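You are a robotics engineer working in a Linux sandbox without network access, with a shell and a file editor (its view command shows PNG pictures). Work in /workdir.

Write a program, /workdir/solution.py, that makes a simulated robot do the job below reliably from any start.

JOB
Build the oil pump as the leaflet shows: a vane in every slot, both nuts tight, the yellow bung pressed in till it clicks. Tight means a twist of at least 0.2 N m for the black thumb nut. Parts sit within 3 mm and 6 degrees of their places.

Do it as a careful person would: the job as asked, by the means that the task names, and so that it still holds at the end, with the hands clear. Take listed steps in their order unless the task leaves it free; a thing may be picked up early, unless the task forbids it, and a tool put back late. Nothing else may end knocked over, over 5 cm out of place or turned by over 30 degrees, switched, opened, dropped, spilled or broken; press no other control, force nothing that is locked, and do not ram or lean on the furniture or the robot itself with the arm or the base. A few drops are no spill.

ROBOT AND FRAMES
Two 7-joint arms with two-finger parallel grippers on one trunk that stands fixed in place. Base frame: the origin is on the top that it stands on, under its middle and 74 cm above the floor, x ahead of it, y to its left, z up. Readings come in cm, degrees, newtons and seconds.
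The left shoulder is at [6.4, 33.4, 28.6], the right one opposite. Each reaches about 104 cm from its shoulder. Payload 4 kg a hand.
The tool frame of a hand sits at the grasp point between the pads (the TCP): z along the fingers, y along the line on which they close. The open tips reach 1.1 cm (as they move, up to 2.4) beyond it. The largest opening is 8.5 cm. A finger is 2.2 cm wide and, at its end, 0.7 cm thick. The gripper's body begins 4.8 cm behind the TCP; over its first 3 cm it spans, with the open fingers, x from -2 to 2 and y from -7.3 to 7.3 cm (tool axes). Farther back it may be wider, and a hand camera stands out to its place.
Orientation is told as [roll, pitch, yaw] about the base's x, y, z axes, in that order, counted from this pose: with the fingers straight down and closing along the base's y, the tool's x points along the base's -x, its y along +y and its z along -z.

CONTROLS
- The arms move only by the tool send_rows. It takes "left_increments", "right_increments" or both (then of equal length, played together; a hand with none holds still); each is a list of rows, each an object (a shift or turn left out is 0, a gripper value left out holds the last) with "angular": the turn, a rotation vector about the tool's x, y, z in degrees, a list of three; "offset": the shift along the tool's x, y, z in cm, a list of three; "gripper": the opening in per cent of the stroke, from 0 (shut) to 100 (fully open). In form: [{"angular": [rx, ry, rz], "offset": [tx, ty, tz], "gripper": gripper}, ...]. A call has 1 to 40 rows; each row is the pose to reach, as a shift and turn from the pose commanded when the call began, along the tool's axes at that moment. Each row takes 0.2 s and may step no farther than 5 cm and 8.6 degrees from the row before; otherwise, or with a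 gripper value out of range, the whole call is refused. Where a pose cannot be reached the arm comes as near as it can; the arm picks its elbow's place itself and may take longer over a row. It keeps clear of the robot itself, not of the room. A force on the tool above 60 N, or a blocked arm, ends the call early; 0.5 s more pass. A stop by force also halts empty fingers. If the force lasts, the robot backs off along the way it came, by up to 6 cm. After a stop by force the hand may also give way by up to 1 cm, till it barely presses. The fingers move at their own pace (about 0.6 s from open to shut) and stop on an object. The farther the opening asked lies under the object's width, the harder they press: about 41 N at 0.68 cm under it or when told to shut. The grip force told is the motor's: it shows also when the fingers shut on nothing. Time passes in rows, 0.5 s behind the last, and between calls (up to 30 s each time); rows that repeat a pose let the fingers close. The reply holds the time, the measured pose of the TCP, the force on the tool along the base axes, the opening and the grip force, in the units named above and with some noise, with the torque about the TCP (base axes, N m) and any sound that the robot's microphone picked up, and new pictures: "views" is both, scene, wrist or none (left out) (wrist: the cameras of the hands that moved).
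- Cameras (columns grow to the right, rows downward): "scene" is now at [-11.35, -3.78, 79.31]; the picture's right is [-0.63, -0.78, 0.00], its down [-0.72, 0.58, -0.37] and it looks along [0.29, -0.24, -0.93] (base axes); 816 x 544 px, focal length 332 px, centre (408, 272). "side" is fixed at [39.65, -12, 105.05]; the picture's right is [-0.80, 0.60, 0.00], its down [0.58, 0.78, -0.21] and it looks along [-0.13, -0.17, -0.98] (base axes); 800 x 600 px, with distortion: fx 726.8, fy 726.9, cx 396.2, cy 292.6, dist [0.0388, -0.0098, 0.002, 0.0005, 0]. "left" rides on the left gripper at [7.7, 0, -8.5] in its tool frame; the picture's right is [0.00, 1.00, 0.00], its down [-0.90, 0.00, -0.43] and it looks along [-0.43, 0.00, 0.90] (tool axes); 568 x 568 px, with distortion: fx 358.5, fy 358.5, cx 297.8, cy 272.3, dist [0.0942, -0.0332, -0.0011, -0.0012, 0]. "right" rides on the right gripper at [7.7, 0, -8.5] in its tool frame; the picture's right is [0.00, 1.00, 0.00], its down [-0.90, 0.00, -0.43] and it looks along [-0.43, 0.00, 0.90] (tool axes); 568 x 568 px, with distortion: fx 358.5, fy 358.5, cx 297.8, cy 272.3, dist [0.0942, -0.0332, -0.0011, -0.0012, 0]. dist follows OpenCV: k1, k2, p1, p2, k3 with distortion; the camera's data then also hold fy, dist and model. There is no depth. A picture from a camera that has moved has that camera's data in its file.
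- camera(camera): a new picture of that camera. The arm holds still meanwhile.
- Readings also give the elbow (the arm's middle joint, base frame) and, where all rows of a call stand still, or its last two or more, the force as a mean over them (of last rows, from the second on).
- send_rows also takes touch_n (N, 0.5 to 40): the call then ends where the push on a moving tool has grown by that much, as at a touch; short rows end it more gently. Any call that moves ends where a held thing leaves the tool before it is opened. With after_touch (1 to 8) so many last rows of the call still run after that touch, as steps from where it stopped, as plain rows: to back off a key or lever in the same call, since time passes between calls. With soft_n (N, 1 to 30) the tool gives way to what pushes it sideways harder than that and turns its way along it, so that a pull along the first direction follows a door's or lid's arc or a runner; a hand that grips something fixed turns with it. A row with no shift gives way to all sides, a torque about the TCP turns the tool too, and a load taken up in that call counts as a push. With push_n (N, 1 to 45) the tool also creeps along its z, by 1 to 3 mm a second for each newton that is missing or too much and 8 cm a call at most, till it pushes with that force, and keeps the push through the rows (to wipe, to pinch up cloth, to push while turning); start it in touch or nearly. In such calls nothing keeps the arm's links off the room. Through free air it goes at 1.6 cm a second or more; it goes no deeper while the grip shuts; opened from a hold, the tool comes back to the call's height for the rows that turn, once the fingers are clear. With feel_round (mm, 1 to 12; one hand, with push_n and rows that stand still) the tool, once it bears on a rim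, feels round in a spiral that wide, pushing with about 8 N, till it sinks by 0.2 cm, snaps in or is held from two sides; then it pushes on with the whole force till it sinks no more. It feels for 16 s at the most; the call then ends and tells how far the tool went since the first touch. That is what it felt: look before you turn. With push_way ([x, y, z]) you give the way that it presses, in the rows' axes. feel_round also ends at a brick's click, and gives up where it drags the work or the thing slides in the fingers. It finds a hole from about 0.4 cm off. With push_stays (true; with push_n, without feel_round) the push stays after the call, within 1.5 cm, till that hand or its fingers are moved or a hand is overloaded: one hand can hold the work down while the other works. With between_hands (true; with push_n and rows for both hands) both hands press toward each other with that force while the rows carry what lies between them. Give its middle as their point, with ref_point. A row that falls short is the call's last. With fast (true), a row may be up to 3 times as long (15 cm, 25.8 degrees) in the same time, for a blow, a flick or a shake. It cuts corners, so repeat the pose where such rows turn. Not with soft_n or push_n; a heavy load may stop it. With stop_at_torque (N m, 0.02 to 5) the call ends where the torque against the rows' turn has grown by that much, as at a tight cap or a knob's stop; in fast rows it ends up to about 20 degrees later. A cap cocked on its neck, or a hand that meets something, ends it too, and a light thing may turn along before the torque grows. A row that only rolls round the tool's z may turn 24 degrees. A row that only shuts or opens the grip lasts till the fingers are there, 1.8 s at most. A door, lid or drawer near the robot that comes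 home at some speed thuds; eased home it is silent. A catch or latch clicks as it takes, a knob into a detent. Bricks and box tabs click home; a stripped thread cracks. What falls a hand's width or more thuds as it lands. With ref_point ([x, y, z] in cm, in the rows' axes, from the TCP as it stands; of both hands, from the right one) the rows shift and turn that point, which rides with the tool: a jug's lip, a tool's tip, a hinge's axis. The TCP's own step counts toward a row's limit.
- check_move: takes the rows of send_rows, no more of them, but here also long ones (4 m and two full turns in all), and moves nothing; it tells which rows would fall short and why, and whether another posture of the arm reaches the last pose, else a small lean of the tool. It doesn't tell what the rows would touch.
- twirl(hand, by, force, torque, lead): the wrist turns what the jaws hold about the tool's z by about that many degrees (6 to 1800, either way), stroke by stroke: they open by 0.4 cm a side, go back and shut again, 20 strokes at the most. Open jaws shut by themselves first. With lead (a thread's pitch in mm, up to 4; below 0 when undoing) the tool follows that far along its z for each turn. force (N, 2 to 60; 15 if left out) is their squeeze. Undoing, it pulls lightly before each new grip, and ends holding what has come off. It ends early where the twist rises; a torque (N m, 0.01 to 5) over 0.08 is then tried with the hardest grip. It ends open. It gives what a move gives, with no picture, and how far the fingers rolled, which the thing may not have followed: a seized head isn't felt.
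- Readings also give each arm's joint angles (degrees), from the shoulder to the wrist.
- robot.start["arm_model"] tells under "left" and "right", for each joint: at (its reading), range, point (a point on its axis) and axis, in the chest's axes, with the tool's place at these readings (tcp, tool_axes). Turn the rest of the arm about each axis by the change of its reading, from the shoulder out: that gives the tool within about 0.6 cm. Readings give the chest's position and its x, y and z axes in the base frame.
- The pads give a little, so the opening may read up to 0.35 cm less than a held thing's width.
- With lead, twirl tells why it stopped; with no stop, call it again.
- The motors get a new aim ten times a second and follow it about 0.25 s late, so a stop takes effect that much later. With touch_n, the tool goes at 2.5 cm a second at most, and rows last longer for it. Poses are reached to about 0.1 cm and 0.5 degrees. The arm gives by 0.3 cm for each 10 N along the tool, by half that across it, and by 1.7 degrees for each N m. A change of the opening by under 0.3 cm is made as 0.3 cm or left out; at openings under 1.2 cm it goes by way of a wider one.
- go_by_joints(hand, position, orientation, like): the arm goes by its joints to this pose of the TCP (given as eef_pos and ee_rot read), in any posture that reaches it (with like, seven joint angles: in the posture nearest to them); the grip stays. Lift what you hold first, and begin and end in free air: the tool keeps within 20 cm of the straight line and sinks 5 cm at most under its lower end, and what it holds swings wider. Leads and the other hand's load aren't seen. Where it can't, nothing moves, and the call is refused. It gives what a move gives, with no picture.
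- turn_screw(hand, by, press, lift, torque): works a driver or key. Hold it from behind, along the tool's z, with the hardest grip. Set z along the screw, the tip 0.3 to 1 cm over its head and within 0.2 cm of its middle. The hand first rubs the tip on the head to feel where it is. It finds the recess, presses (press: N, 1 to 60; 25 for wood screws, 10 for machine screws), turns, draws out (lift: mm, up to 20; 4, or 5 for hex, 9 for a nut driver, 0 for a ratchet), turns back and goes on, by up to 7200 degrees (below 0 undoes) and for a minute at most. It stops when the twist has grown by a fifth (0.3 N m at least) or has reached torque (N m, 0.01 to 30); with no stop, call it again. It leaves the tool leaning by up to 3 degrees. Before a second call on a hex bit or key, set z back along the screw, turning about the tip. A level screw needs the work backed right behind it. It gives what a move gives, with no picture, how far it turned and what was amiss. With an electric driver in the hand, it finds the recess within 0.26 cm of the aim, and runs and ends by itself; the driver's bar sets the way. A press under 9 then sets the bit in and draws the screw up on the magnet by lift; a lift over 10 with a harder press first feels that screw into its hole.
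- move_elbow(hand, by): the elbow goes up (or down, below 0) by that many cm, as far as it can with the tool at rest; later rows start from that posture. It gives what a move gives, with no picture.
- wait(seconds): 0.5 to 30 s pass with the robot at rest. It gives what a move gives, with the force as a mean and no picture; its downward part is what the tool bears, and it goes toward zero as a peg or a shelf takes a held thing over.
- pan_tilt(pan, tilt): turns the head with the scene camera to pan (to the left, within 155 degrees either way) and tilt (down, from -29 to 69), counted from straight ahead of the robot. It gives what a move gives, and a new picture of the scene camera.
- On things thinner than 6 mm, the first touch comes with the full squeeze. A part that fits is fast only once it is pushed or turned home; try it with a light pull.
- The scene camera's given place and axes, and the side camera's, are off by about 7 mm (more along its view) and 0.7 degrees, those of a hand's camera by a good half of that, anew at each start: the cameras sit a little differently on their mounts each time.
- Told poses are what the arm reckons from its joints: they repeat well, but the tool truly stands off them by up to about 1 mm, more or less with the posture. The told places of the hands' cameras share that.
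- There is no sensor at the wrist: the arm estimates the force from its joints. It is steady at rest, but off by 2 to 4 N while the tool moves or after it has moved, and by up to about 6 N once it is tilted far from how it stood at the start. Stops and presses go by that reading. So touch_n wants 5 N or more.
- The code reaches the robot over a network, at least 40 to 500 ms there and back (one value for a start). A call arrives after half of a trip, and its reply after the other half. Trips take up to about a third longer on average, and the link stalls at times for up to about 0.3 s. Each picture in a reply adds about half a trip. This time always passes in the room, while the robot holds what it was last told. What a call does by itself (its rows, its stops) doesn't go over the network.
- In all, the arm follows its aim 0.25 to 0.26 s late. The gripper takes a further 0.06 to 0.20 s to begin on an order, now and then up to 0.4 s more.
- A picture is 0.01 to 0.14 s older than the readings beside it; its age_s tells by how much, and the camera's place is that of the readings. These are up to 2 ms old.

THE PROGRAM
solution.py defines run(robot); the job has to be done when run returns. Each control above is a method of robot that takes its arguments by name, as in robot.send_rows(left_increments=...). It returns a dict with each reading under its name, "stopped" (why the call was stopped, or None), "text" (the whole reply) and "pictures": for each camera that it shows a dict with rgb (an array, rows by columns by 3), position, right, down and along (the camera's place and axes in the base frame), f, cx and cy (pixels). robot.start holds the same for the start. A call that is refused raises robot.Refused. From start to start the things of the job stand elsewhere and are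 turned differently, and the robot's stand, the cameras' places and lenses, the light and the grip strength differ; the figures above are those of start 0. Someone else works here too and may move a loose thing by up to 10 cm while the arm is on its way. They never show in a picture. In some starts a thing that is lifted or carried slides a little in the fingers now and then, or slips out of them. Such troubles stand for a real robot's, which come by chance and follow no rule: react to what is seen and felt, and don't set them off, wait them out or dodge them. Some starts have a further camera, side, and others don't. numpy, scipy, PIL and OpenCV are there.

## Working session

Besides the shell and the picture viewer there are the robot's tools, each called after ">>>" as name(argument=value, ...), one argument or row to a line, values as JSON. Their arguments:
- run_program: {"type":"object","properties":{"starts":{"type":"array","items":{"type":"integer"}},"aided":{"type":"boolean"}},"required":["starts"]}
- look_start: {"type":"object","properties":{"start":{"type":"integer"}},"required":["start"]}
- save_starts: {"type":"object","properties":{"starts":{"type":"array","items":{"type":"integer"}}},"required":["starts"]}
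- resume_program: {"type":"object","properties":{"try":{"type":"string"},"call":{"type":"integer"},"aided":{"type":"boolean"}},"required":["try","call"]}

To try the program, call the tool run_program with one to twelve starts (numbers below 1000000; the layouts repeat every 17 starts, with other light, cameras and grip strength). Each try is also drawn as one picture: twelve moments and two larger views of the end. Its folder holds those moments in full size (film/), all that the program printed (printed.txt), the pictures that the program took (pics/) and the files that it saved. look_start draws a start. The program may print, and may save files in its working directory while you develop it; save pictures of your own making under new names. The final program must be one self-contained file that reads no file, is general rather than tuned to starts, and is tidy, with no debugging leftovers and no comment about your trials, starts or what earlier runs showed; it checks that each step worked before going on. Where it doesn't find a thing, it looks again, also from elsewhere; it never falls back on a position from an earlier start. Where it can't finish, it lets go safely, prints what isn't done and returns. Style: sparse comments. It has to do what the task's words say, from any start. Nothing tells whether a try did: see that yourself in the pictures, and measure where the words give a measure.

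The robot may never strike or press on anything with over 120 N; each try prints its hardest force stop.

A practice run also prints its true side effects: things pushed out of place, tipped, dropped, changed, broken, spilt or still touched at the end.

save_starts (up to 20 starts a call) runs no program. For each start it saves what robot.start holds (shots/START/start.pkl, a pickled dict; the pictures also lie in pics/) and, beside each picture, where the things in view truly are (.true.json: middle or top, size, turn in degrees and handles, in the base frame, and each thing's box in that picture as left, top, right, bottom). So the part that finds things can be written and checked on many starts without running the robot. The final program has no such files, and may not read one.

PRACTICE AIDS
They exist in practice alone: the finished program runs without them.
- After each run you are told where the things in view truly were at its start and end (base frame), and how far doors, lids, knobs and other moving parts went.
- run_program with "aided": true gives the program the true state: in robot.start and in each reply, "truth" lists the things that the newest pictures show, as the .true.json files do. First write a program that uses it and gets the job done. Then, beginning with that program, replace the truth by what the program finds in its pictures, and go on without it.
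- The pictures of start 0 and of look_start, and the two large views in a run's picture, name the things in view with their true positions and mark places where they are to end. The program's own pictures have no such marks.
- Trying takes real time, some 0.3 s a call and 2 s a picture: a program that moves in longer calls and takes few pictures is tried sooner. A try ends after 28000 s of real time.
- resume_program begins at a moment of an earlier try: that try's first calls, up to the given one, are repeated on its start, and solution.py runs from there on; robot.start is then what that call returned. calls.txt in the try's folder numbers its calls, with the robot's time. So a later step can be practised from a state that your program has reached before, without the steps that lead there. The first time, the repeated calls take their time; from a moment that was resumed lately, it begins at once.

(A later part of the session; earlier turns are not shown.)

```bash
cd /workdir && cat src/d_vision.py src/e_arm.py
```

```text
MOUNT = pose([7.7, 0, -8.5], about(1, -25.6) @ about(2, 90))


class Lens:
    """How a camera truly sits against its told place."""

    def __init__(self):
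        self.error = np.zeros(6)


def nudge(six):
    return pose(six[:3], turn(six[3:]))


class View:
    def __init__(self, picture, lens, tool, opening):
        self.lens, self.tool, self.opening = lens, tool, opening
        u, _, v = np.linalg.svd(np.array([picture['right'], picture['down'], picture['along']], float).T)
        self.told = pose(picture['position'], u @ v)
        self.jitter = np.zeros(6)
        self.focal = np.array([picture['f'], picture.get('fy', picture['f'])], float)
        self.middle = np.array([picture['cx'], picture['cy']], float)
        self.dist = np.array(picture.get('dist', np.zeros(5)), float)
        self.rgb = np.ascontiguousarray(picture['rgb'][..., :3])
        self.size = np.array(self.rgb.shape[1::-1])
        self._layers = None

    @property
    def T(self):
        return self.told @ nudge(self.lens.error + self.jitter)

    @property
    def layers(self):
        """The smoothed picture and its two slopes."""
        if self._layers is None:
            image = cv2.GaussianBlur(self.rgb.astype(np.float32), (0, 0), 0.7)
            self._layers = (image, cv2.Sobel(image, -1, 1, 0) / 8, cv2.Sobel(image, -1, 0, 1) / 8)
        return self._layers

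    def project(self, points):
        c = apply(inv(self.T), points)
        x, y = np.moveaxis(np.clip(c[..., :2] / np.maximum(c[..., 2:], 1e-3), -1.5, 1.5), -1, 0)
        k1, k2, p1, p2, k3 = self.dist
        r = x * x + y * y
        s = np.minimum(r, 2)
        k = 1 + s * (k1 + s * (k2 + s * k3))
        bent = [x * k + 2 * p1 * x * y + p2 * (r + 2 * x * x), y * k + 2 * p2 * x * y + p1 * (r + 2 * y * y)]
        return np.stack(bent, -1) * self.focal + self.middle

    def inside(self, uv, margin=4):
        return ((uv > margin) & (uv < self.size - 1 - margin)).all(-1)

    def sample(self, uv, layer=0):
        maps = np.ascontiguousarray(uv, np.float32).reshape(len(uv), -1, 2)
        return cv2.remap(self.layers[layer], maps, None, cv2.INTER_LINEAR,
                         borderMode=cv2.BORDER_REPLICATE).reshape(uv.shape[:-1] + (3,))

    def hand(self):
        return [Thing('hand', self.tool, Hand.at(self.opening).front)]

    def sees(self, points, things):
        """Which points lie in the picture with nothing in front of them."""
        seen = self.inside(self.project(points))
        return seen & ~hidden(self.T[:3, 3], points, things, seen)

    def mask(self, things):
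        """Where the picture shows none of these things."""
        free = np.ones(self.rgb.shape[:2], np.uint8)
        for thing in things:
            for solid in thing.shape.solids:
                points = apply(thing.T, np.vstack([solid.corners, solid.edges[:, :3]]))
                points = points[apply(inv(self.T), points)[:, 2] > 0.5]
                if len(points) > 2:
                    cv2.fillConvexPoly(free, cv2.convexHull(self.project(points).astype(np.int32)), 0)
        return cv2.erode(free, np.ones((7, 7), np.uint8))


def hidden(eye, points, things, among=None):
    out = np.zeros(len(points), bool)
    index = np.arange(len(points)) if among is None else np.flatnonzero(among)
    rays = unit(points - eye)

    def passing(index, centre, radius):
        to = centre - eye
        return index[to @ to - np.maximum(rays[index] @ to, 0) ** 2 < radius ** 2]

    for thing in things:
        near = passing(index, thing.centre, thing.shape.radius)
        if len(near):
            back = inv(thing.T)
            for solid in thing.shape.solids:
                i = passing(near[~out[near]], apply(thing.T, solid.centre), solid.radius)
                if len(i):
                    out[i] = solid.hides(apply(back, eye), apply(back, points[i]))
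    return out


def facing_edges(thing, eye):
    e = thing.shape.edges
    to_eye = unit(apply(inv(thing.T), eye) - e[:, :3])
    a, b = (e[:, 6:9] * to_eye).sum(1), (e[:, 9:12] * to_eye).sum(1)
    return e[((a > 0) != (b > 0)) | ((e[:, 13] > 0) & (np.minimum(a, b) > 0.1))]


class Trace:
    """The edges of one thing that a view can show, and where the picture has them."""

    def __init__(self, view, thing, others=()):
        self.view, self.thing = view, thing
        eye = view.T[:3, 3]
        e = facing_edges(thing, eye)
        points = apply(thing.T, e[:, :3])
        seen = view.sees(points, [thing] + [t for t in others if t is not thing])
        if thing.kind != 'pads' and seen.any():
            for side in ((0, 0.08, 0), (0.08, -0.05, 0), (-0.08, -0.05, 0)):
                seen &= ~hidden(eye, points + view.T[:3, :3] @ side, view.hand(), seen)
        self.edges = e[seen]
        self.update()
        self.share = np.minimum(self.stretch * self.edges[:, 12] / 4, 1)
        self.target, self.weight = self.uv, 0 * self.share

    def update(self):
        self.points = apply(self.thing.T, self.edges[:, :3])
        self.uv = self.view.project(self.points)
        along = self.view.project(self.points + 0.01 * self.edges[:, 3:6] @ self.thing.T[:3, :3].T) - self.uv
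        self.stretch = np.linalg.norm(along, axis=1) / 0.01
        self.normal = unit(along) @ [[0, 1], [-1, 0]]

    def strength(self, uv):
        """How clearly the picture has an edge that runs the right way at these places."""
        gx, gy = self.view.sample(uv, 1), self.view.sample(uv, 2)
        nx, ny = self.normal[:, 0, None, None], self.normal[:, 1, None, None]
        across, along = np.linalg.norm(gx * nx + gy * ny, axis=2), np.linalg.norm(gx * ny - gy * nx, axis=2)
        return np.maximum(across - 0.7 * along, 0)

    def match(self, reach):
        if not len(self.edges):
            return
        self.update()
        offsets = np.arange(-np.ceil(reach * 2) - 1, np.ceil(reach * 2) + 2) / 2
        s = self.strength(self.uv[:, None] + offsets[:, None] * self.normal[:, None])
        peak = (s[:, 1:-1] >= s[:, :-2]) & (s[:, 1:-1] > s[:, 2:])
        clear = s[:, 1:-1] ** 2 / (s[:, 1:-1] ** 2 + 36)
        rank = peak * clear * s[:, 1:-1] ** 0.3 * np.exp(-(offsets[1:-1] / reach) ** 2)
        row, i = np.arange(len(s)), rank.argmax(1)
        left, mid, right = s[row, i], s[row, i + 1], s[row, i + 2]
        offset = offsets[i + 1] + 0.25 * np.clip((left - right) / np.minimum(left - 2 * mid + right, -1e-6), -1, 1)
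        self.target = self.uv + offset[:, None] * self.normal
        self.weight = self.share * (peak * clear)[row, i]

    def misses(self):
        self.update()
        return ((self.uv - self.target) * self.normal).sum(1)

    def pull(self):
        """How each miss changes as its point moves along the base axes."""
        T = self.view.T
        c = apply(inv(T), self.points)
        g = self.normal * self.view.focal / c[:, 2:]
        return np.c_[g, -(g * c[:, :2]).sum(1) / c[:, 2]] @ T[:3, :3].T

    def agreement(self):
        self.match(2)
        return (self.weight * np.exp(-(self.misses() / 1.3) ** 2)).sum(), self.share.sum()


def levers(points, pull, T):
    """How the misses change with shifts and turns of a frame, along its own axes."""
    R = T[:3, :3]
    return np.hstack([pull @ R, np.radians(np.cross(points - T[:3, 3], pull)) @ R])


ON_TABLE = (3, 3, 0.03, 0.05, 0.05, 30)


def refine(traces, freedom, reaches=(5, 3, 2, 1.5), axes=None, prior=None):
    """Moves things, lenses and views till model and picture edges meet.

    freedom maps each of them to the spread of its three shifts and turns; things move along the given axes.
    """
    axes = np.eye(3) if axes is None else axes
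    keys = list(freedom)
    slot = {key: slice(6 * i, 6 * i + 6) for i, key in enumerate(keys)}
    stiffness = 1 / np.concatenate([np.array(freedom[k], float) for k in keys]) ** 2
    moved = np.concatenate([k.error if isinstance(k, Lens) else k.jitter if isinstance(k, View) else np.zeros(6)
                            for k in keys])
    traces = [t for t in traces if len(t.edges)]
    H = np.diag(stiffness)
    for reach in reaches:
        if reach:
            for trace in traces:
                trace.match(reach)
        for _ in range(3):
            H, g = np.diag(stiffness), stiffness * moved
            for trace in traces:
                miss, pull = trace.misses(), trace.pull()
                weight = trace.weight / (1 + (miss / (0.4 * (reach or 20))) ** 2) ** 2
                camera = -levers(trace.points, pull, trace.view.T)
                blocks = [(slot[k], J) for k, J in (
                    (trace.thing, levers(trace.points, pull, pose(trace.thing.centre, axes))),
                    (trace.view, camera), (trace.view.lens, camera)) if k in slot]
                for i, A in blocks:
                    g[i] += A.T @ (weight * miss)
                    for j, B in blocks:
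                        H[i, j] += A.T @ (weight[:, None] * B)
            step = -np.linalg.solve(H, g)
            moved += step
            for key in keys:
                d = step[slot[key]]
                if isinstance(key, Lens):
                    key.error = key.error + d
                elif isinstance(key, View):
                    key.jitter = key.jitter + d
                else:
                    frame = pose(key.centre, axes)
                    key.T = frame @ nudge(d) @ inv(frame) @ key.T
    spread = np.sqrt(np.diag(np.linalg.inv(H)))
    return {key: spread[slot[key]] for key in keys}


def agreement(traces):
    """The share of the expected edges that the pictures show."""
    found, expected = np.sum([t.agreement() for t in traces if len(t.edges)] + [(0, 2)], axis=0)
    return found / expected


def lock_on(traces, thing, moves):
    """Puts the thing at the one of many moves (poses in the base frame) that suits the pictures best."""
    score = np.zeros(len(moves))
    for trace in traces:
        if len(trace.edges):
            trace.update()
            uv = trace.view.project(apply(moves, trace.points)).swapaxes(0, 1)
            s = trace.strength(uv) * trace.view.inside(uv)
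            score += trace.share @ (s / (s + 6))
    thing.T = moves[score.argmax()] @ thing.T


def slides(centre, reach, step, turns=(0,)):
    x, y, a = pairs(*[np.arange(-reach, reach + 1e-6, step)] * 2, turns)
    return pose(np.c_[x, y, 0 * x] + centre, about(2, a)) @ pose(-centre)


def shades(views, points, others):
    """The colours that the views show at these points."""
    seen = [(view, points[view.sees(points, [*others, *view.hand()])]) for view in views]
    return np.vstack([np.zeros((0, 3))] + [view.sample(view.project(p)) for view, p in seen if len(p)])


def colour(views, thing, others=()):
    """The thing's typical colour in these views, or None."""
    found = shades(views, apply(thing.T, thing.shape.spots), [t for t in (thing, *others) if t.kind != 'vane'])
    return np.median(found, axis=0) if len(found) else None
STROKE = 8.55
ROOMY = 3.
GRAZE = 0.15
SWIVELS = np.arange(-90, 91, 10.)
HEAD_POST = [((0, 0, 0), (0, 0, 3), 6.3), ((4.2, 0, 9), (-9, 0, 9), 4.9), ((0, 0, 9), (-13, 0, 75), 3.6),
             ((-12, 0, 76), (-12, 0, 84), 12.)]


class Cell:
    """The robot, its latest readings, and what is known to stand on the bench."""

    def __init__(self, robot):
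        self.robot, self.now = robot, robot.start
        self.things, self.level, self.clicks = [], 0., 0
        self.arms = [Arm(self, side) for side in ('left', 'right')]

    def all(self, kind):
        return [t for t in self.things if t.kind == kind]


class Arm:
    def __init__(self, cell, side):
        self.cell, self.side, self.lens = cell, side, Lens()
        self.chain = Chain(cell.now['arm_model'][side], cell.now['chest position'])
        self.foot = self.chain.shoulder * (1, 1, 0)
        self.held, self.hold, self.width = None, None, 0.
        self.bias, self.aim = np.eye(4), self.reckoned
        self._posts = None

    @property
    def reckoned(self):
        R = Rotation.from_euler('xyz', self.read('ee_rot'), degrees=True).as_matrix()
        return pose(self.read('eef_pos'), R @ DOWN)

    @property
    def T(self):
        """The tool's pose, with what the last picture showed of the arm's own error."""
        return self.bias @ self.reckoned

    @property
    def goal(self):
        """The pose last commanded, from which rows count."""
        return self.bias @ self.aim

    @property
    def q(self):
        return self.read('joint angles')

    @property
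    def opening(self):
        return float(self.read('opening'))

    def read(self, name):
        return np.array(self.cell.now[f'{self.side}_{name}'], float)

    def column(self):
        return [(self.foot, self.foot + 20 * UP, 5.9), (self.foot + 22 * UP, self.foot + 29 * UP, 7.2)]

    def posts(self):
        """The rest of the robot as capsules, with the margin that the robot itself keeps."""
        if self._posts is None:
            other, = [arm for arm in self.cell.arms if arm is not self]
            joints = [T[:3, 3] for T in other.chain.frames(other.q)]
            links = [(a, b, r) for a, b, r in zip(joints, joints[1:], (8., 8., 11.))]
            self._posts = [(np.array(a, float), np.array(b, float), r) for a, b, r in HEAD_POST + other.column() + links]
        return self._posts

    def hand_room(self, T, opening, skip=(), enough=ROOMY):
        """How far the hand stays from the bench, the things and the robot."""
        hand = Hand.at(opening)
        cloud = apply(T, hand.cloud)
        least = min(enough, cloud[:, 2].min() - self.cell.level + GRAZE)
        middle = apply(T, [0, 0, -11])
        for a, b, r in self.column() + self.posts():
            if least > 0 and line_distance(middle, a, b) < r + 15 + least:
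                least = min(least, line_distance(cloud, a, b).min() - r)
        things = [t for t in self.cell.things if t not in skip and t is not self.held]
        if things and least > 0:
            back = inv(T)
            apart = box_distance(hand.poses, hand.half, apply(back, [t.centre for t in things]))
            for thing, distances in zip(things, apart.T):
                near = distances < thing.shape.radius + least
                if least > 0 and near.any():
                    least = thing.distance(cloud, least)
                    points = apply(back @ thing.T, thing.shape.cloud)
                    least = min(least, box_distance(hand.poses[near], hand.half[near], points).min())
        return least

    def link_room(self, q):
        """How far the links stay from tall things and the robot, for any number of postures."""
        shoulder, elbow, wrist, tool = self.chain.frames(q)
        s, e, w = (T[..., None, :3, 3] for T in (shoulder, elbow, wrist))
        share = np.linspace(0, 1, 7)[:, None]
        lower = np.concatenate([e + share * (w - e), w + 8 * tool[..., None, :3, 2]], -2)
        points = np.concatenate([s + share[1:] * (e - s), lower], -2)
        room = [line_distance(points, a, b).min(-1) - r - 5.2 for a, b, r in self.posts()]
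        room += [line_distance(lower, a, b).min(-1) - r - 4.6 for a, b, r in self.column()]
        room.append(points[..., 2].min(-1) - 14)
        hand = apply(tool, [(0, 0, -20), (0, 0, -12), (0, 0, -4), (6.5, -3, -15), (6.5, 3, -15), (7, 0, -10)])
        room.append((line_distance(hand, s, e) - (4.5, 4.5, 6, 2.5, 2.5, 2.5)).min(-1) - 6)
        for thing in self.cell.all('leaflet'):
            room.append(thing.shape.solids[0].distance(apply(inv(thing.T), points)).min(-1) - 6.5)
        return np.min(room, axis=0)

    def postures(self, poses, slack=3.):
        """Joint paths through these poses, one for each elbow place, and what each costs (inf if it won't do)."""
        q = self.chain.solve(np.asarray(poses)[..., None, :, :, :], SWIVELS[:, None])
        free = np.minimum(q - self.chain.low, self.chain.high - q).min(-2)
        steady = abs(np.diff(q, axis=-2)).max((-1, -2), initial=0) < 45
        with np.errstate(invalid='ignore'):
            fit = (free.min(-1) > slack) & steady & (q[..., 5].min(-1) > 12) & (q[..., 3].min(-1) > 15)
        tight = np.maximum(1 - free / (15, 15, 15, 9, 15, 12, 20), 0) ** 2
        return q, np.where(fit, tight.sum(-1) * 3 + (SWIVELS / 70) ** 2, np.inf)

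    def posture(self, poses, near=None):
        """The best joint path through these poses and its cost, or None."""
        q, cost = self.postures(poses)
        if near is not None:
            cost = cost + np.nan_to_num(abs(q[:, 0] - near).max(-1)) / 200
        for i in np.argsort(cost)[:np.isfinite(cost).sum()]:
            if self.link_room(q[i]).min() > 0.3:
                return q[i], cost[i]
        return None

    def room(self, q, enough=ROOMY):
        """How far hand and load stay from everything in this posture."""
        T = self.chain.tool(q)
        least = self.hand_room(T, self.opening, enough=enough)
        if self.held:
            load = Thing('load', T @ self.hold, self.held.shape)
            cloud = apply(load.T, load.shape.corners)
            least = min([least, cloud[:, 2].min() - self.cell.level]
                        + [line_distance(cloud, a, b).min() - r + 1 for a, b, r in self.column() + self.posts()]
                        + [load.clearance(t, enough) for t in self.cell.things if t is not self.held])
        return least

    def clear(self, a, b, margins):
        """Whether the straight way between two postures is free; the margin grows away from its ends."""
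        tools = self.chain.tool(np.linspace(a, b, 9))
        length = np.linalg.norm(np.diff(tools[:, :3, 3], axis=0), axis=1).sum() + abs(b - a).max() / 8
        share = np.linspace(0, 1, int(length / 1.5) + 3)[1:-1]
        path = a + share[:, None] * (b - a)
        need = np.minimum(np.minimum(margins[0] + 0.1 * length * share, margins[1] + 0.1 * length * (1 - share)), 2.2)
        if self.link_room(path).min() < min(0, *self.link_room(np.array([a, b]))):
            return False
        order = np.argsort(np.arange(len(share)) * 0.618 % 1)
        return all(self.room(path[i], need[i] + 0.01) >= need[i] for i in order)

    def route(self, goal):
        """Postures that lead to the goal through free air."""
        start = self.q
        ends = [min(0.6 * self.room(q), self.room(q)) - 0.05 for q in (start, goal)]
        if self.clear(start, goal, ends):
            return [goal]
        rng = np.random.default_rng(0)

        def stops(q):
            T = self.chain.tool(q)
            out = unit((T[:3, 3] - self.foot) * (1, 1, 0))
            for up, away in sorted(itertools.product((3, 7, 12, 20, 30), (0, 5, 11, -8)), key=lambda p: p[0] + abs(p[1])):
                yield self.chain.solve(shifted(T, up * UP + away * out), q[2])
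            for spread in np.linspace(8, 45, 60):
                yield q + rng.normal(0, spread, 7) + (goal + start - 2 * q) * rng.uniform(0, 0.5)

        reached = [[(start, ends[0])], [(goal, ends[1])]]
        for pair in zip(stops(start), stops(goal)):
            for side, q in enumerate(pair):
                if self.chain.slack(q) < 3 or self.link_room(q) < 0.5 or self.room(q) < 2.2:
                    continue
                root, margin = reached[side][0]
                if self.clear(root, q, (margin, 2)):
                    reached[side].append((q, 2))
                    for other, margin in reached[1 - side][:1] + reached[1 - side][1:][-3:]:
                        if self.clear(q, other, (2, margin)):
                            return [v for v in ((q, other), (other, q))[side] if v is not start and v is not goal] + [goal]
        raise Blocked('no free way for the arm')

    def call(self, control, aims=None, **arguments):
        """Runs a control that is to lead the tool through these poses."""
        try:
            self.cell.now = getattr(self.cell.robot, control)(**arguments)
        except self.cell.robot.Refused as refusal:
            raise Refusal(f'the robot refused a move: {refusal}') from None
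        self.cell.clicks += bool(re.search('heard.*(snap|click)', self.cell.now['text']))
        for arm in self.cell.arms:
            if arm is not self:
                arm._posts = None
        if aims is None:
            self.aim = self.reckoned
        elif self.cell.now['stopped'] or gap(aims[-1], self.reckoned)[0] > 0.6:
            passed = np.vstack([between(a, b, np.arange(11) / 10) for a, b in zip([self.aim, *aims], aims)])
            nearest = passed[np.linalg.norm(passed - self.reckoned, axis=(1, 2)).argmin()]
            self.aim = nearest if gap(nearest, self.reckoned)[0] < 0.25 else self.reckoned
        else:
            self.aim = aims[-1]
        if self.held:
            self.held.T = self.T @ self.hold
            if self.opening < 0.6 * self.width - 0.1 or 'left the' in (self.cell.now['stopped'] or ''):
                part, self.held = self.held, None
                raise Lost(part, 'slipped out of the fingers')
        return self.cell.now['stopped']

    def travel(self, goal):
        self.bias = np.eye(4)
        for stop in self.route(goal):
            start = self.q
            for legs in range(1, 9):
                path = self.chain.tool(np.linspace(start, stop, 8 * legs + 1))[:, :3, 3]
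                pieces = [path[8 * i:8 * i + 9] for i in range(legs)]
                if all(line_distance(p, p[0], p[-1] + 1e-6).max() < 9 and p[:, 2].min() > min(p[0, 2], p[-1, 2]) - 3
                       for p in pieces):
                    break
            for q in np.linspace(start, stop, legs + 1)[1:]:
                self.leg(q)

    def leg(self, q, splits=2):
        """Goes straight to a posture; if the robot refuses that, in shorter legs, and lastly in rows."""
        T = self.chain.tool(q)
        angles = Rotation.from_matrix(T[:3, :3] @ DOWN).as_euler('xyz', degrees=True)
        try:
            stopped = self.call('go_by_joints', [T], hand=self.side, position=T[:3, 3].tolist(),
                                orientation=angles.tolist(), like=q.tolist())
        except Refusal:
            if splits:
                self.leg((self.q + q) / 2, splits - 1)
                return self.leg(q, splits - 1)
            stopped = self.play(self.chain.tool(np.linspace(self.q, q, int(abs(q - self.q).sum() / 4) + 2)[1:]))
        if stopped or gap(self.T, T)[0] > 1.5:
            raise Trouble(f'the arm was stopped on its way: {stopped}')

    def play(self, poses, opening=None, **options):
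        """Runs through the poses, one for each row; tells why it stopped early, if it did."""
        poses = np.asarray(poses)
        grips = [{} if w is None else {'gripper': float(np.clip(100 * w / STROKE, 0, 100))}
                 for w in np.broadcast_to(opening, len(poses))]
        for i in range(0, len(poses), 40):
            some = poses[i:i + 40]
            options[f'{self.side}_increments'] = [
                dict(offset=M[:3, 3].tolist(), angular=turn_of(M[:3, :3]).tolist(), **grip)
                for M, grip in zip(inv(self.goal) @ some, grips[i:])]
            stopped = self.call('send_rows', None if 'push_n' in options else inv(self.bias) @ some, **options)
            if stopped:
                return stopped
        return None

    def line(self, T, step):
        distance, angle = gap(self.goal, T)
        n = int(np.ceil(max(distance / step, angle / 6, 1)))
        return between(self.goal, T, np.arange(1, n + 1) / n)

    def move(self, T, step=1.5, **options):
        return self.play(self.line(T, step), **options)

    def settle(self, T):
        """Goes to a pose in free air, and trims off any error beyond the joints' dead band."""
        for _ in range(3):
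            if self.move(T, 0.5, touch_n=20.):
                raise Trouble('the hand met something')
            distance, angle = gap(self.T, T)
            if distance < 0.075 and angle < 0.5:
                return
            self.aim = between(self.aim, self.reckoned, 0.7)
        if distance > 0.3:
            raise Trouble('the arm falls short of its aim')

    def fingers(self, opening):
        self.play([self.goal], opening)

    def look(self):
        picture = self.cell.robot.camera(camera=self.side)['pictures'][self.side]
        view = View(picture, self.lens, self.T, self.opening)
        view.told = self.bias @ view.told
        return view

    def register(self, view, things, others):
        """Corrects the arm's pose by where a view shows things whose places are known."""
        before = view.T
        refine([Trace(view, t, others) for t in things], {view: (0.08, 0.08, 0.08, 0.12, 0.12, 0.12)}, (4, 2.5, 1.5))
        change = view.T @ inv(before)
        self.bias, view.tool = change @ self.bias, change @ view.tool
        if self.held:
            self.held.T = self.T @ self.hold
```

```bash
cd /workdir && cat src/f_find.py src/f_spot.py
```

```text
PERIOD = {'rotor': 60, 'nut': 0, 'bung': 0, 'pot': 0}
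VIEW_PLAY = (0.03, 0.03, 0.03, 0.04, 0.04, 0.04)


def tinted(kind, rgb):
    """Whether a colour suits a kind of thing."""
    if rgb is None:
        return False
    r, g, b = rgb
    red = (r - b) / (max(rgb) + 10)
    if kind in ('body', 'cover'):
        return red < -0.06
    if kind == 'bung':
        return g > 0.65 * r and (red > 0.68 or red > 0.3 and g - b > 2 * (r - g))
    if kind in ('plate', 'rack', 'block'):
        return red > 0.1 and r > 110
    if kind in ('nut', 'vane'):
        return max(rgb) < (150 if abs(red) < 0.27 else 60)
    return kind == 'pot' or abs(red) < 0.24


def warmth(colours):
    return (colours[..., 0] - colours[..., 2]) / (colours.sum(-1) + 15)


def brassiness(colours):
    r, g, b = colours.T
    return ((2 * g - r - b) / (r + 20)).sum() / (len(r) + 1)


class Chart:
    """The edges in some views, laid on a level plane; their directions are doubled angles."""

    def __init__(self, views, centre, reach, height, others=(), cell=0.18):
        n = 4 * int(reach / cell / 2 + 2)
        self.cell, self.corner = cell, np.array(centre[:2]) - n * cell / 2
        y, x = pairs(*[np.arange(1.5, n, 4) * cell] * 2)
        coarse = np.c_[np.c_[x, y] + self.corner, np.full(len(x), height)]
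        total, self.cover = np.zeros((n, n), np.complex64), np.zeros((n, n), np.float32)
        for view in views:
            uv = cv2.resize(view.project(coarse).reshape(n // 4, n // 4, 2).astype(np.float32), (n, n))
            free = cv2.remap(view.mask([*others, *view.hand()]), uv, None, cv2.INTER_NEAREST)
            free = cv2.erode(free, np.ones((3, 3), np.uint8))
            if free.any():
                image = cv2.GaussianBlur(view.sample(uv), (0, 0), 0.6)
                gx, gy, add = cv2.Sobel(image, -1, 1, 0), cv2.Sobel(image, -1, 0, 1), np.full((1, 3), 1 / 64)
                slope = cv2.transform(gx * gx - gy * gy, add) + 2j * cv2.transform(gx * gy, add)
                total += free * slope / (abs(slope) + 50)
                self.cover += free
        self.edges = total / np.maximum(self.cover, 1)

    def peaks(self, points, directions, lengths, yaws, count, apart):
        """The best places for a flat outline, as score, x, y and yaw."""
        half = int(np.linalg.norm(points, axis=1).max() / self.cell) + 2
        best, best_yaw = np.full(self.cover.shape, -1.), np.zeros(self.cover.shape)
        parts = np.ascontiguousarray(self.edges.real), np.ascontiguousarray(self.edges.imag)
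        for yaw in yaws:
            kernel = np.zeros((2 * half + 1,) * 2, np.complex64)
            i, j = (spun(points, yaw) / self.cell + half).round().astype(int).T
            np.add.at(kernel, (j, i), -lengths * np.exp(2j * np.radians(directions + yaw)) / lengths.sum())
            score = sum(cv2.filter2D(a, -1, np.ascontiguousarray(k), borderType=cv2.BORDER_CONSTANT)
                        for a, k in zip(parts, (kernel.real, kernel.imag)))
            best_yaw[score > best] = yaw
            best = np.maximum(best, score)
        j, i = np.nonzero((best == ndimage.maximum_filter(best, 2 * int(apart / self.cell) + 1)) & (best > 0.1))
        return [(best[b, a], *(self.corner + self.cell * np.array([a, b])), best_yaw[b, a])
                for b, a in sorted(zip(j, i), key=lambda p: -best[p])[:count]]


def outline(kind, rest):
    """The main edges that a resting thing shows from above, and their height."""
    thing, eye = Thing(kind, rest), rest[:3, 3] + 45 * UP
    e = facing_edges(thing, eye)
    e = e[~hidden(eye, apply(rest, e[:, :3]), [thing])]
    points, along = apply(rest, e[:, :3]), e[:, 3:6] @ rest[:3, :3].T
    lengths = e[:, 12] * np.linalg.norm(along[:, :2], axis=1)
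    height = min(points[:, 2], key=lambda z: lengths @ abs(points[:, 2] - z))
    main = abs(points[:, 2] - height) < 0.75
    return points[main, :2], heading(along[main]), lengths[main], height


def traces_of(views, thing, others):
    views = [v for v in views if v.inside(v.project(thing.centre), -40)]
    return [Trace(v, thing, others) for v in views]


def fit_on_bench(views, thing, others, reaches=(4, 2.5, 1.5), freedom=ON_TABLE):
    """Refines a thing's place, and tells how well it then suits the pictures."""
    refine(traces_of(views, thing, others), {thing: freedom}, reaches)
    return agreement(traces_of(views, thing, others))


def sightings(views, kind, rest, centre, reach, others, count=6):
    """Things of one kind that rest in this way near a place, the surest first."""
    points, directions, lengths, height = outline(kind, rest)
    radius = np.linalg.norm(points, axis=1).max()
    period = PERIOD.get(kind, 180) if abs(rest[2, 2]) > 0.9 else 360
    yaws = np.arange(0, period or 1, min(15, 28 / radius))
    chart = Chart(views, centre, reach + radius, height, others, float(np.clip(radius / 16, 0.13, 0.3)))
    found = []
    for _, x, y, yaw in chart.peaks(points, directions, lengths, yaws, count, min(radius, 2)):
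        thing = Thing(kind, flat(x, y, 0, yaw) @ rest)
        thing.score = fit_on_bench(views, thing, others)
        if thing.score > 0.36 and tinted(kind, colour(views, thing, others)):
            found.append(thing)
    return sorted(found, key=lambda t: -t.score)


def calibrate(views, body, others, reach, level_spread):
    """Fits the pump's body in each view alone, then finds the one body and lens error that suit them all."""
    traces = []
    for view in views:
        copy = Thing('body', body.T)
        trace = Trace(view, copy, others)
        if trace.edges[:, 12].sum() > 35:
            lock_on([trace], copy, slides(copy.centre, reach, reach / 8, (-2, 0, 2)))
            refine([Trace(view, copy, others)], {copy: (1, 1, 1, 1, 1, 3)}, (6, 4, 2.5, 1.5))
            trace = Trace(view, copy, others)
            if agreement([trace]) > 0.35:
                trace.thing = body
                traces.append(trace)
    if len(traces) < 2:
        return 0.
    views = [t.view for t in traces]
    freedom = {body: (3, 3, level_spread, 0.02, 0.02, 10), views[0].lens: (0.5, 0.5, 0.8, 0.5, 0.5, 0.5)}
    refine(traces, freedom, (0, 0))
    traces = [Trace(v, body, others) for v in views]
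    refine(traces, {**freedom, **{v: VIEW_PLAY for v in views}}, (4, 2.5, 1.5))
    return agreement(traces)


def find_body(views, others):
    found = [t for v in views for t in sightings([v], 'body', np.eye(4), v.T[:3, 3], 30, others, 2)]
    if not found:
        return None
    return max(found, key=lambda t: sum(o.score for o in found if np.linalg.norm(o.centre - t.centre) < 2.5) + t.score)


def find_leaflets(views, centre, others):
    """Leaflets that stand near a place, found by their lower edge, white margin and print."""
    chart = Chart(views, centre, 62, 0., others, 0.36)
    x = np.arange(-21, 21, 0.3)
    found = []
    for _, px, py, yaw in chart.peaks(np.c_[x, 0 * x], 0 * x, 1 + 0 * x, np.arange(0, 180, 1.5), 30, 3):
        for side in (0, 180):
            thing = Thing('leaflet', flat(px, py, 0, yaw + side) @ pose([0, 9.65, 0]))
            traces = [Trace(v, thing, others) for v in views]
            along, turns = pairs(np.arange(-12, 12, 0.3), (-1, 0, 1))
            lock_on(traces, thing, thing.T @ pose(np.c_[along, 0 * along, 0 * along], about(2, turns)) @ inv(thing.T))
            traces = [Trace(v, thing, others) for v in views]
            refine(traces, {thing: ON_TABLE}, (8, 4, 2.5))
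            margin, face = (shades(views, apply(thing.T, SHAPES[k].spots), [thing, *others]) for k in ('leaflet', 'print'))
            if len(margin) > 15 and len(face) > 40:
                white = np.mean(margin.min(1) > 0.74 * margin.max(1))
                blue = np.mean(face[:, 2] > 1.1 * face[:, 0])
                thing.score = agreement(traces) * white * min(1, blue / 0.06)
                found.append(thing)
    kept = []
    for thing in sorted(found, key=lambda t: -t.score):
        if thing.score > 0.25 and all(np.linalg.norm(thing.centre - k.centre) > 30 for k in kept):
            kept.append(thing)
    return kept
SMALL = ('vane', 'nut', 'bung')


def likeness(view, kind, wood):
    """A picture that is 1 where the colour suits a small part and -1 elsewhere, but 0 on the hand."""
    image = view.layers[0]
    if kind == 'bung':
        r, g, b = np.moveaxis(np.log((image + 8.) / (wood + 8.)), -1, 0)
        suits = g - b > 0.24 + 1.5 * np.maximum(r - g, 0)
    else:
        warmer = warmth(image) - warmth(wood)
        bench = abs(warmer) < 0.04
        light = image.sum(2) / (np.median(image.sum(2)[bench]) if bench.any() else wood.sum())
        suits = (warmer > -0.33) & ((light < 0.48) | (warmer < -0.085) & (light < 1.15))
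    return (2 * suits.astype(np.float32) - 1) * view.mask(view.hand())


def lookup(picture, uv):
    u, v = np.clip(uv.round().astype(int), 0, np.array(picture.shape[::-1]) - 1).T
    return picture[v, u]


def blobs(views, pictures, points, others):
    """The middles and sizes of those clusters in a grid of points which have the colour wherever they are seen."""
    grid, points = points.shape[:-1], points.reshape(-1, 3)
    index = np.flatnonzero(np.isfinite(points[:, 2]))
    for exact in (False, True):
        tally = np.zeros(len(index))
        for view, picture in zip(views, pictures):
            uv = view.project(points[index])
            seen, suits = view.sees(points[index], others if exact else ()), lookup(picture, uv)
            against = seen & (suits < 0) & (exact or lookup(view.mask(others), uv) > 0)
            index, tally = index[~against], (tally + (seen & (suits > 0)))[~against]
        index = index[tally >= 2]
    found = np.zeros(len(points), bool)
    found[index] = True
    labels, count = ndimage.label(found.reshape(grid), np.ones((3, 3, 3)))
    labels = labels.ravel()[index]
    return [(points[index[labels == n]].mean(0), size) for n, size in enumerate(np.bincount(labels)) if n and size > 5]


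def attitudes(kind):
    """Ways in which a small part may be turned; those in which it rests on level ground come first."""
    if kind == 'vane':
        rests = [np.eye(3), about(0, 90), about(1, 90)]
        leans = [about(axis, a) @ R for axis, R in ((0, rests[0]), (1, rests[0]), (1, rests[1] @ rests[2]))
                 for a in (-68, -45, -22, 22, 45, 68)]
        return [about(2, yaw) @ R for R in rests + leans for yaw in range(0, 180, 15)]
    return [np.eye(3), about(0, 180)] + [about(2, yaw) @ about(0, a) for a in (90, 22, 45, 68, 112, 135, 158)
                                         for yaw in range(0, 360, 20)]


def cover_blob(views, pictures, kind, middle, level, others, count=7):
    """The poses near a place in which a small part's silhouette covers most of its colour."""
    cell, half, shape = 0.08, 40, SHAPES[kind]
    j, i = pairs(*[np.arange(-half, half + 1) * cell] * 2)
    offsets = np.column_stack(pairs(*[np.arange(-0.96, 1, 0.12)] * 3))
    patches = []
    for view, picture in zip(views, pictures):
        ray = unit(middle - view.T[:3, 3])
        axes = np.array([unit(np.cross(view.T[:3, 1], ray)), unit(np.cross(ray, np.cross(view.T[:3, 1], ray)))])
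        points = middle + np.c_[i, j] @ axes
        patch = lookup(picture, view.project(points)) * view.sees(points - 0.3 * ray, others)
        spots = (offsets @ axes.T / cell + half).round().astype(int)
        patches.append((patch.reshape(2 * half + 1, -1).astype(np.float32), axes, spots))
    found = []
    for R in attitudes(kind):
        score = np.zeros(len(offsets))
        for patch, axes, spots in patches:
            kernel = np.zeros((41, 41), np.float32)
            for solid in shape.solids:
                outline = (solid.corners - shape.centre) @ R.T @ axes.T / cell + 20
                cv2.fillConvexPoly(kernel, cv2.convexHull((outline * 16).astype(np.int32)), 1, shift=4)
            score += cv2.filter2D(patch, -1, kernel, borderType=cv2.BORDER_CONSTANT)[spots[:, 1], spots[:, 0]]
        above = middle[2] + offsets[:, 2] + ((shape.corners - shape.centre) @ R[2]).min() - level
        score = np.where(above > -0.1, score * (1.1 if abs(R[2]).max() > 0.99 else 1), -np.inf)
        found.append((score.max(), pose(middle + offsets[score.argmax()] - R @ shape.centre, R)))
    return [T for score, T in sorted(found, key=lambda pair: -pair[0])[:count] if score > 0]


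def support(thing, level, others):
    """How far a thing is from the bench or the nearest other thing."""
    return min([thing.bottom - level] + [thing.clearance(t, 1) for t in others if t.kind not in ('leaflet', 'pot', 'posts')])


def coincides(thing, others):
    return any(t.distance(thing.centre[None]) < -0.1 or t.kind == thing.kind and gap(t.T, thing.T)[0] < 0.7 for t in others)


def settled(thing, level, others):
    """The pose in which a part lies flat on what is under it, or None if it is far from that."""
    R = thing.T[:3, :3]
    up = R[:, abs(R[2]).argmax()] * np.sign(R[2, abs(R[2]).argmax()])
    if thing.kind in PERIOD and abs(R[2, 2]) < 0.7:
        up = unit(UP - R[:, 2] * R[2, 2])
    if up[2] < np.cos(np.radians(25 if thing.kind in SMALL else 4)):
        return None
    R = turn(np.degrees(np.cross(up, UP))) @ R
    calm = Thing(thing.kind, pose(thing.centre - R @ thing.shape.centre, R))
    floors = [level] + [t.T[2, 3] + solid.high[2] for t in others if calm.clearance(t) < 0.5 for solid in t.shape.solids]
    drop = min(calm.bottom - np.array(floors), key=abs)
    return shifted(calm.T, -drop * UP) if abs(drop) < 0.45 else calm.T


def rimmed(trace, picture):
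    """How much of a thing's outline has its colour inside and another outside, and how much of it is seen."""
    thing, view = trace.thing, trace.view
    trace.update()
    to_eye = apply(inv(thing.T), view.T[:3, 3]) - trace.edges[:, :3]
    rim = ((trace.edges[:, 6:9] * to_eye).sum(1) > 0) != ((trace.edges[:, 9:12] * to_eye).sum(1) > 0)
    uv, normal, share = trace.uv[rim], trace.normal[rim], trace.share[rim]
    scale = view.focal[0] / np.linalg.norm(thing.centre - view.T[:3, 3])
    out = normal * np.sign(((uv - view.project(thing.centre)) * normal).sum(1))[:, None] * scale
    found = [share @ ((lookup(picture, uv + shift - 0.15 * out) > 0) * (1 - lookup(picture, uv + shift + 0.22 * out)) / 2)
             for shift in np.column_stack(pairs(*[np.arange(-2, 3) * 0.05 * scale] * 2))]
    return max(found), share.sum()


def appraise(views, thing, others, pictures):
    """How well a thing suits the edges and colours of the views, each of which may be a little off."""
    traces, rims = [], [(0, 4)]
    for view, picture in itertools.zip_longest(views, pictures):
        copy = Thing(thing.kind, thing.T)
        refine(traces_of([view], copy, others), {copy: (0.08, 0.08, 0.08, 0.3, 0.3, 0.3)}, (3, 1.5))
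        for trace in traces_of([view], copy, others):
            traces.append(trace)
            rims += [rimmed(trace, picture)] if pictures else []
    found, seen = np.sum(rims, axis=0)
    if pictures:
        return np.sqrt(agreement(traces)) * found / seen
    return agreement(traces) * tinted(thing.kind, colour(views, thing, others))


def best_fit(views, kind, poses, level, others, pictures=()):
    """The part that best suits the views when it is fitted from each of these poses, or None."""
    found = []
    for T in poses:
        thing = Thing(kind, T)
        reaches, play = ((4, 2.5), 0.3) if kind in SMALL else ((10, 6, 4, 2.5), 1)
        refine(traces_of(views, thing, others), {thing: (play, play, play, 12, 12, 12)}, reaches)
        calm = Thing(kind, settled(thing, level, others))
        thing.score = appraise(views, thing, others, pictures)
        found.append((thing.score - 0.5 * (support(thing, level, others) < -0.3), thing))
        if calm.T is not None:
            refine(traces_of(views, calm, others), {calm: (0.3, 0.3, 0.01, 0.05, 0.05, 8)}, (4, 2.5))
            calm.score = appraise(views, calm, others, pictures)
            above = support(calm, level, others)
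            found.append((calm.score + 0.07 * (abs(above) < 0.1) - 0.5 * (above < -0.3), calm))
    return max(found, key=lambda pair: pair[0])[1] if found else None


def small_parts(views, kind, centre, reach, body, wood, others, nests):
    """Small parts near a place, however they lie and on whatever."""
    alike = [t for t in others if t.kind in (('unions', 'bung') if kind == 'bung' else ('nut', 'vane'))]
    pictures = [np.minimum(likeness(view, kind, wood), view.mask(alike)) for view in views]
    across, level = np.arange(-reach, reach, 0.3), body.T[2, 3]
    points = np.stack(np.meshgrid(across + centre[0], across + centre[1], np.arange(0.25, 10.5, 0.3)), -1)
    beside = (abs(apply(inv(body.T), points.reshape(-1, 3))[:, :2]) > (7, 4.2)).any(1).reshape(points.shape[:-1])
    points[..., 2] = np.where(beside & (points[..., 2] > 3.7), np.nan, points[..., 2] + level)
    spread = [cv2.dilate(picture, np.ones((3, 3), np.uint8)) for picture in pictures]
    usual = 1.5 * np.prod(SHAPES[kind].high - SHAPES[kind].low) / 0.3 ** 3
    middles = [m for m, size in sorted(blobs(views, spread, points, others), key=lambda b: abs(np.log(b[1] / usual)))
               if all(t.distance(m[None]) > 0.4 for t in others if t.kind == 'leaflet')]
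    starts = [cover_blob(views, pictures, kind, middle, level, others) for middle in middles[:8]] + [[T] for T in nests]
    return [best_fit(views, kind, poses, level, others, pictures) for poses in starts]


def leaning_parts(views, kind, centre, reach, level, others):
    """Big parts that lie aslant or on top of other things."""
    points, directions, lengths, height = outline(kind, np.eye(4))
    radius, starts, found = np.linalg.norm(points, axis=1).max(), [], []
    tilts = [np.eye(3)] + [about(2, a) @ about(0, t) @ about(2, -a) for t in (13, 27) for a in range(0, 360, 45)]
    for view in views:
        eye, plane = view.T[:3, 3], level + height + 1.3
        chart = Chart([view], centre, reach + radius, plane, cell=0.25)
        for _, x, y, yaw in chart.peaks(points, directions, lengths, np.arange(0, PERIOD.get(kind, 180), 5), 5, 2):
            ray = np.array([x, y, plane]) - eye
            for z, R in itertools.product(level + height + np.arange(0, 7.1, 0.7), tilts):
                thing = Thing(kind, pose(eye + ray * (z - eye[2]) / ray[2], R @ about(2, yaw)) @ pose(-height * UP))
                if abs(support(thing, level, others)) < 0.45 and not coincides(thing, others):
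                    traces = traces_of(views, thing, others)
                    for trace in traces:
                        trace.match(5)
                    starts.append((sum(t.weight.sum() for t in traces) / (sum(t.share.sum() for t in traces) + 9), thing.T))
    for _, T in sorted(starts, key=lambda start: -start[0])[:40]:
        found.append(best_fit(views, kind, [T], level, others))
    return found
```

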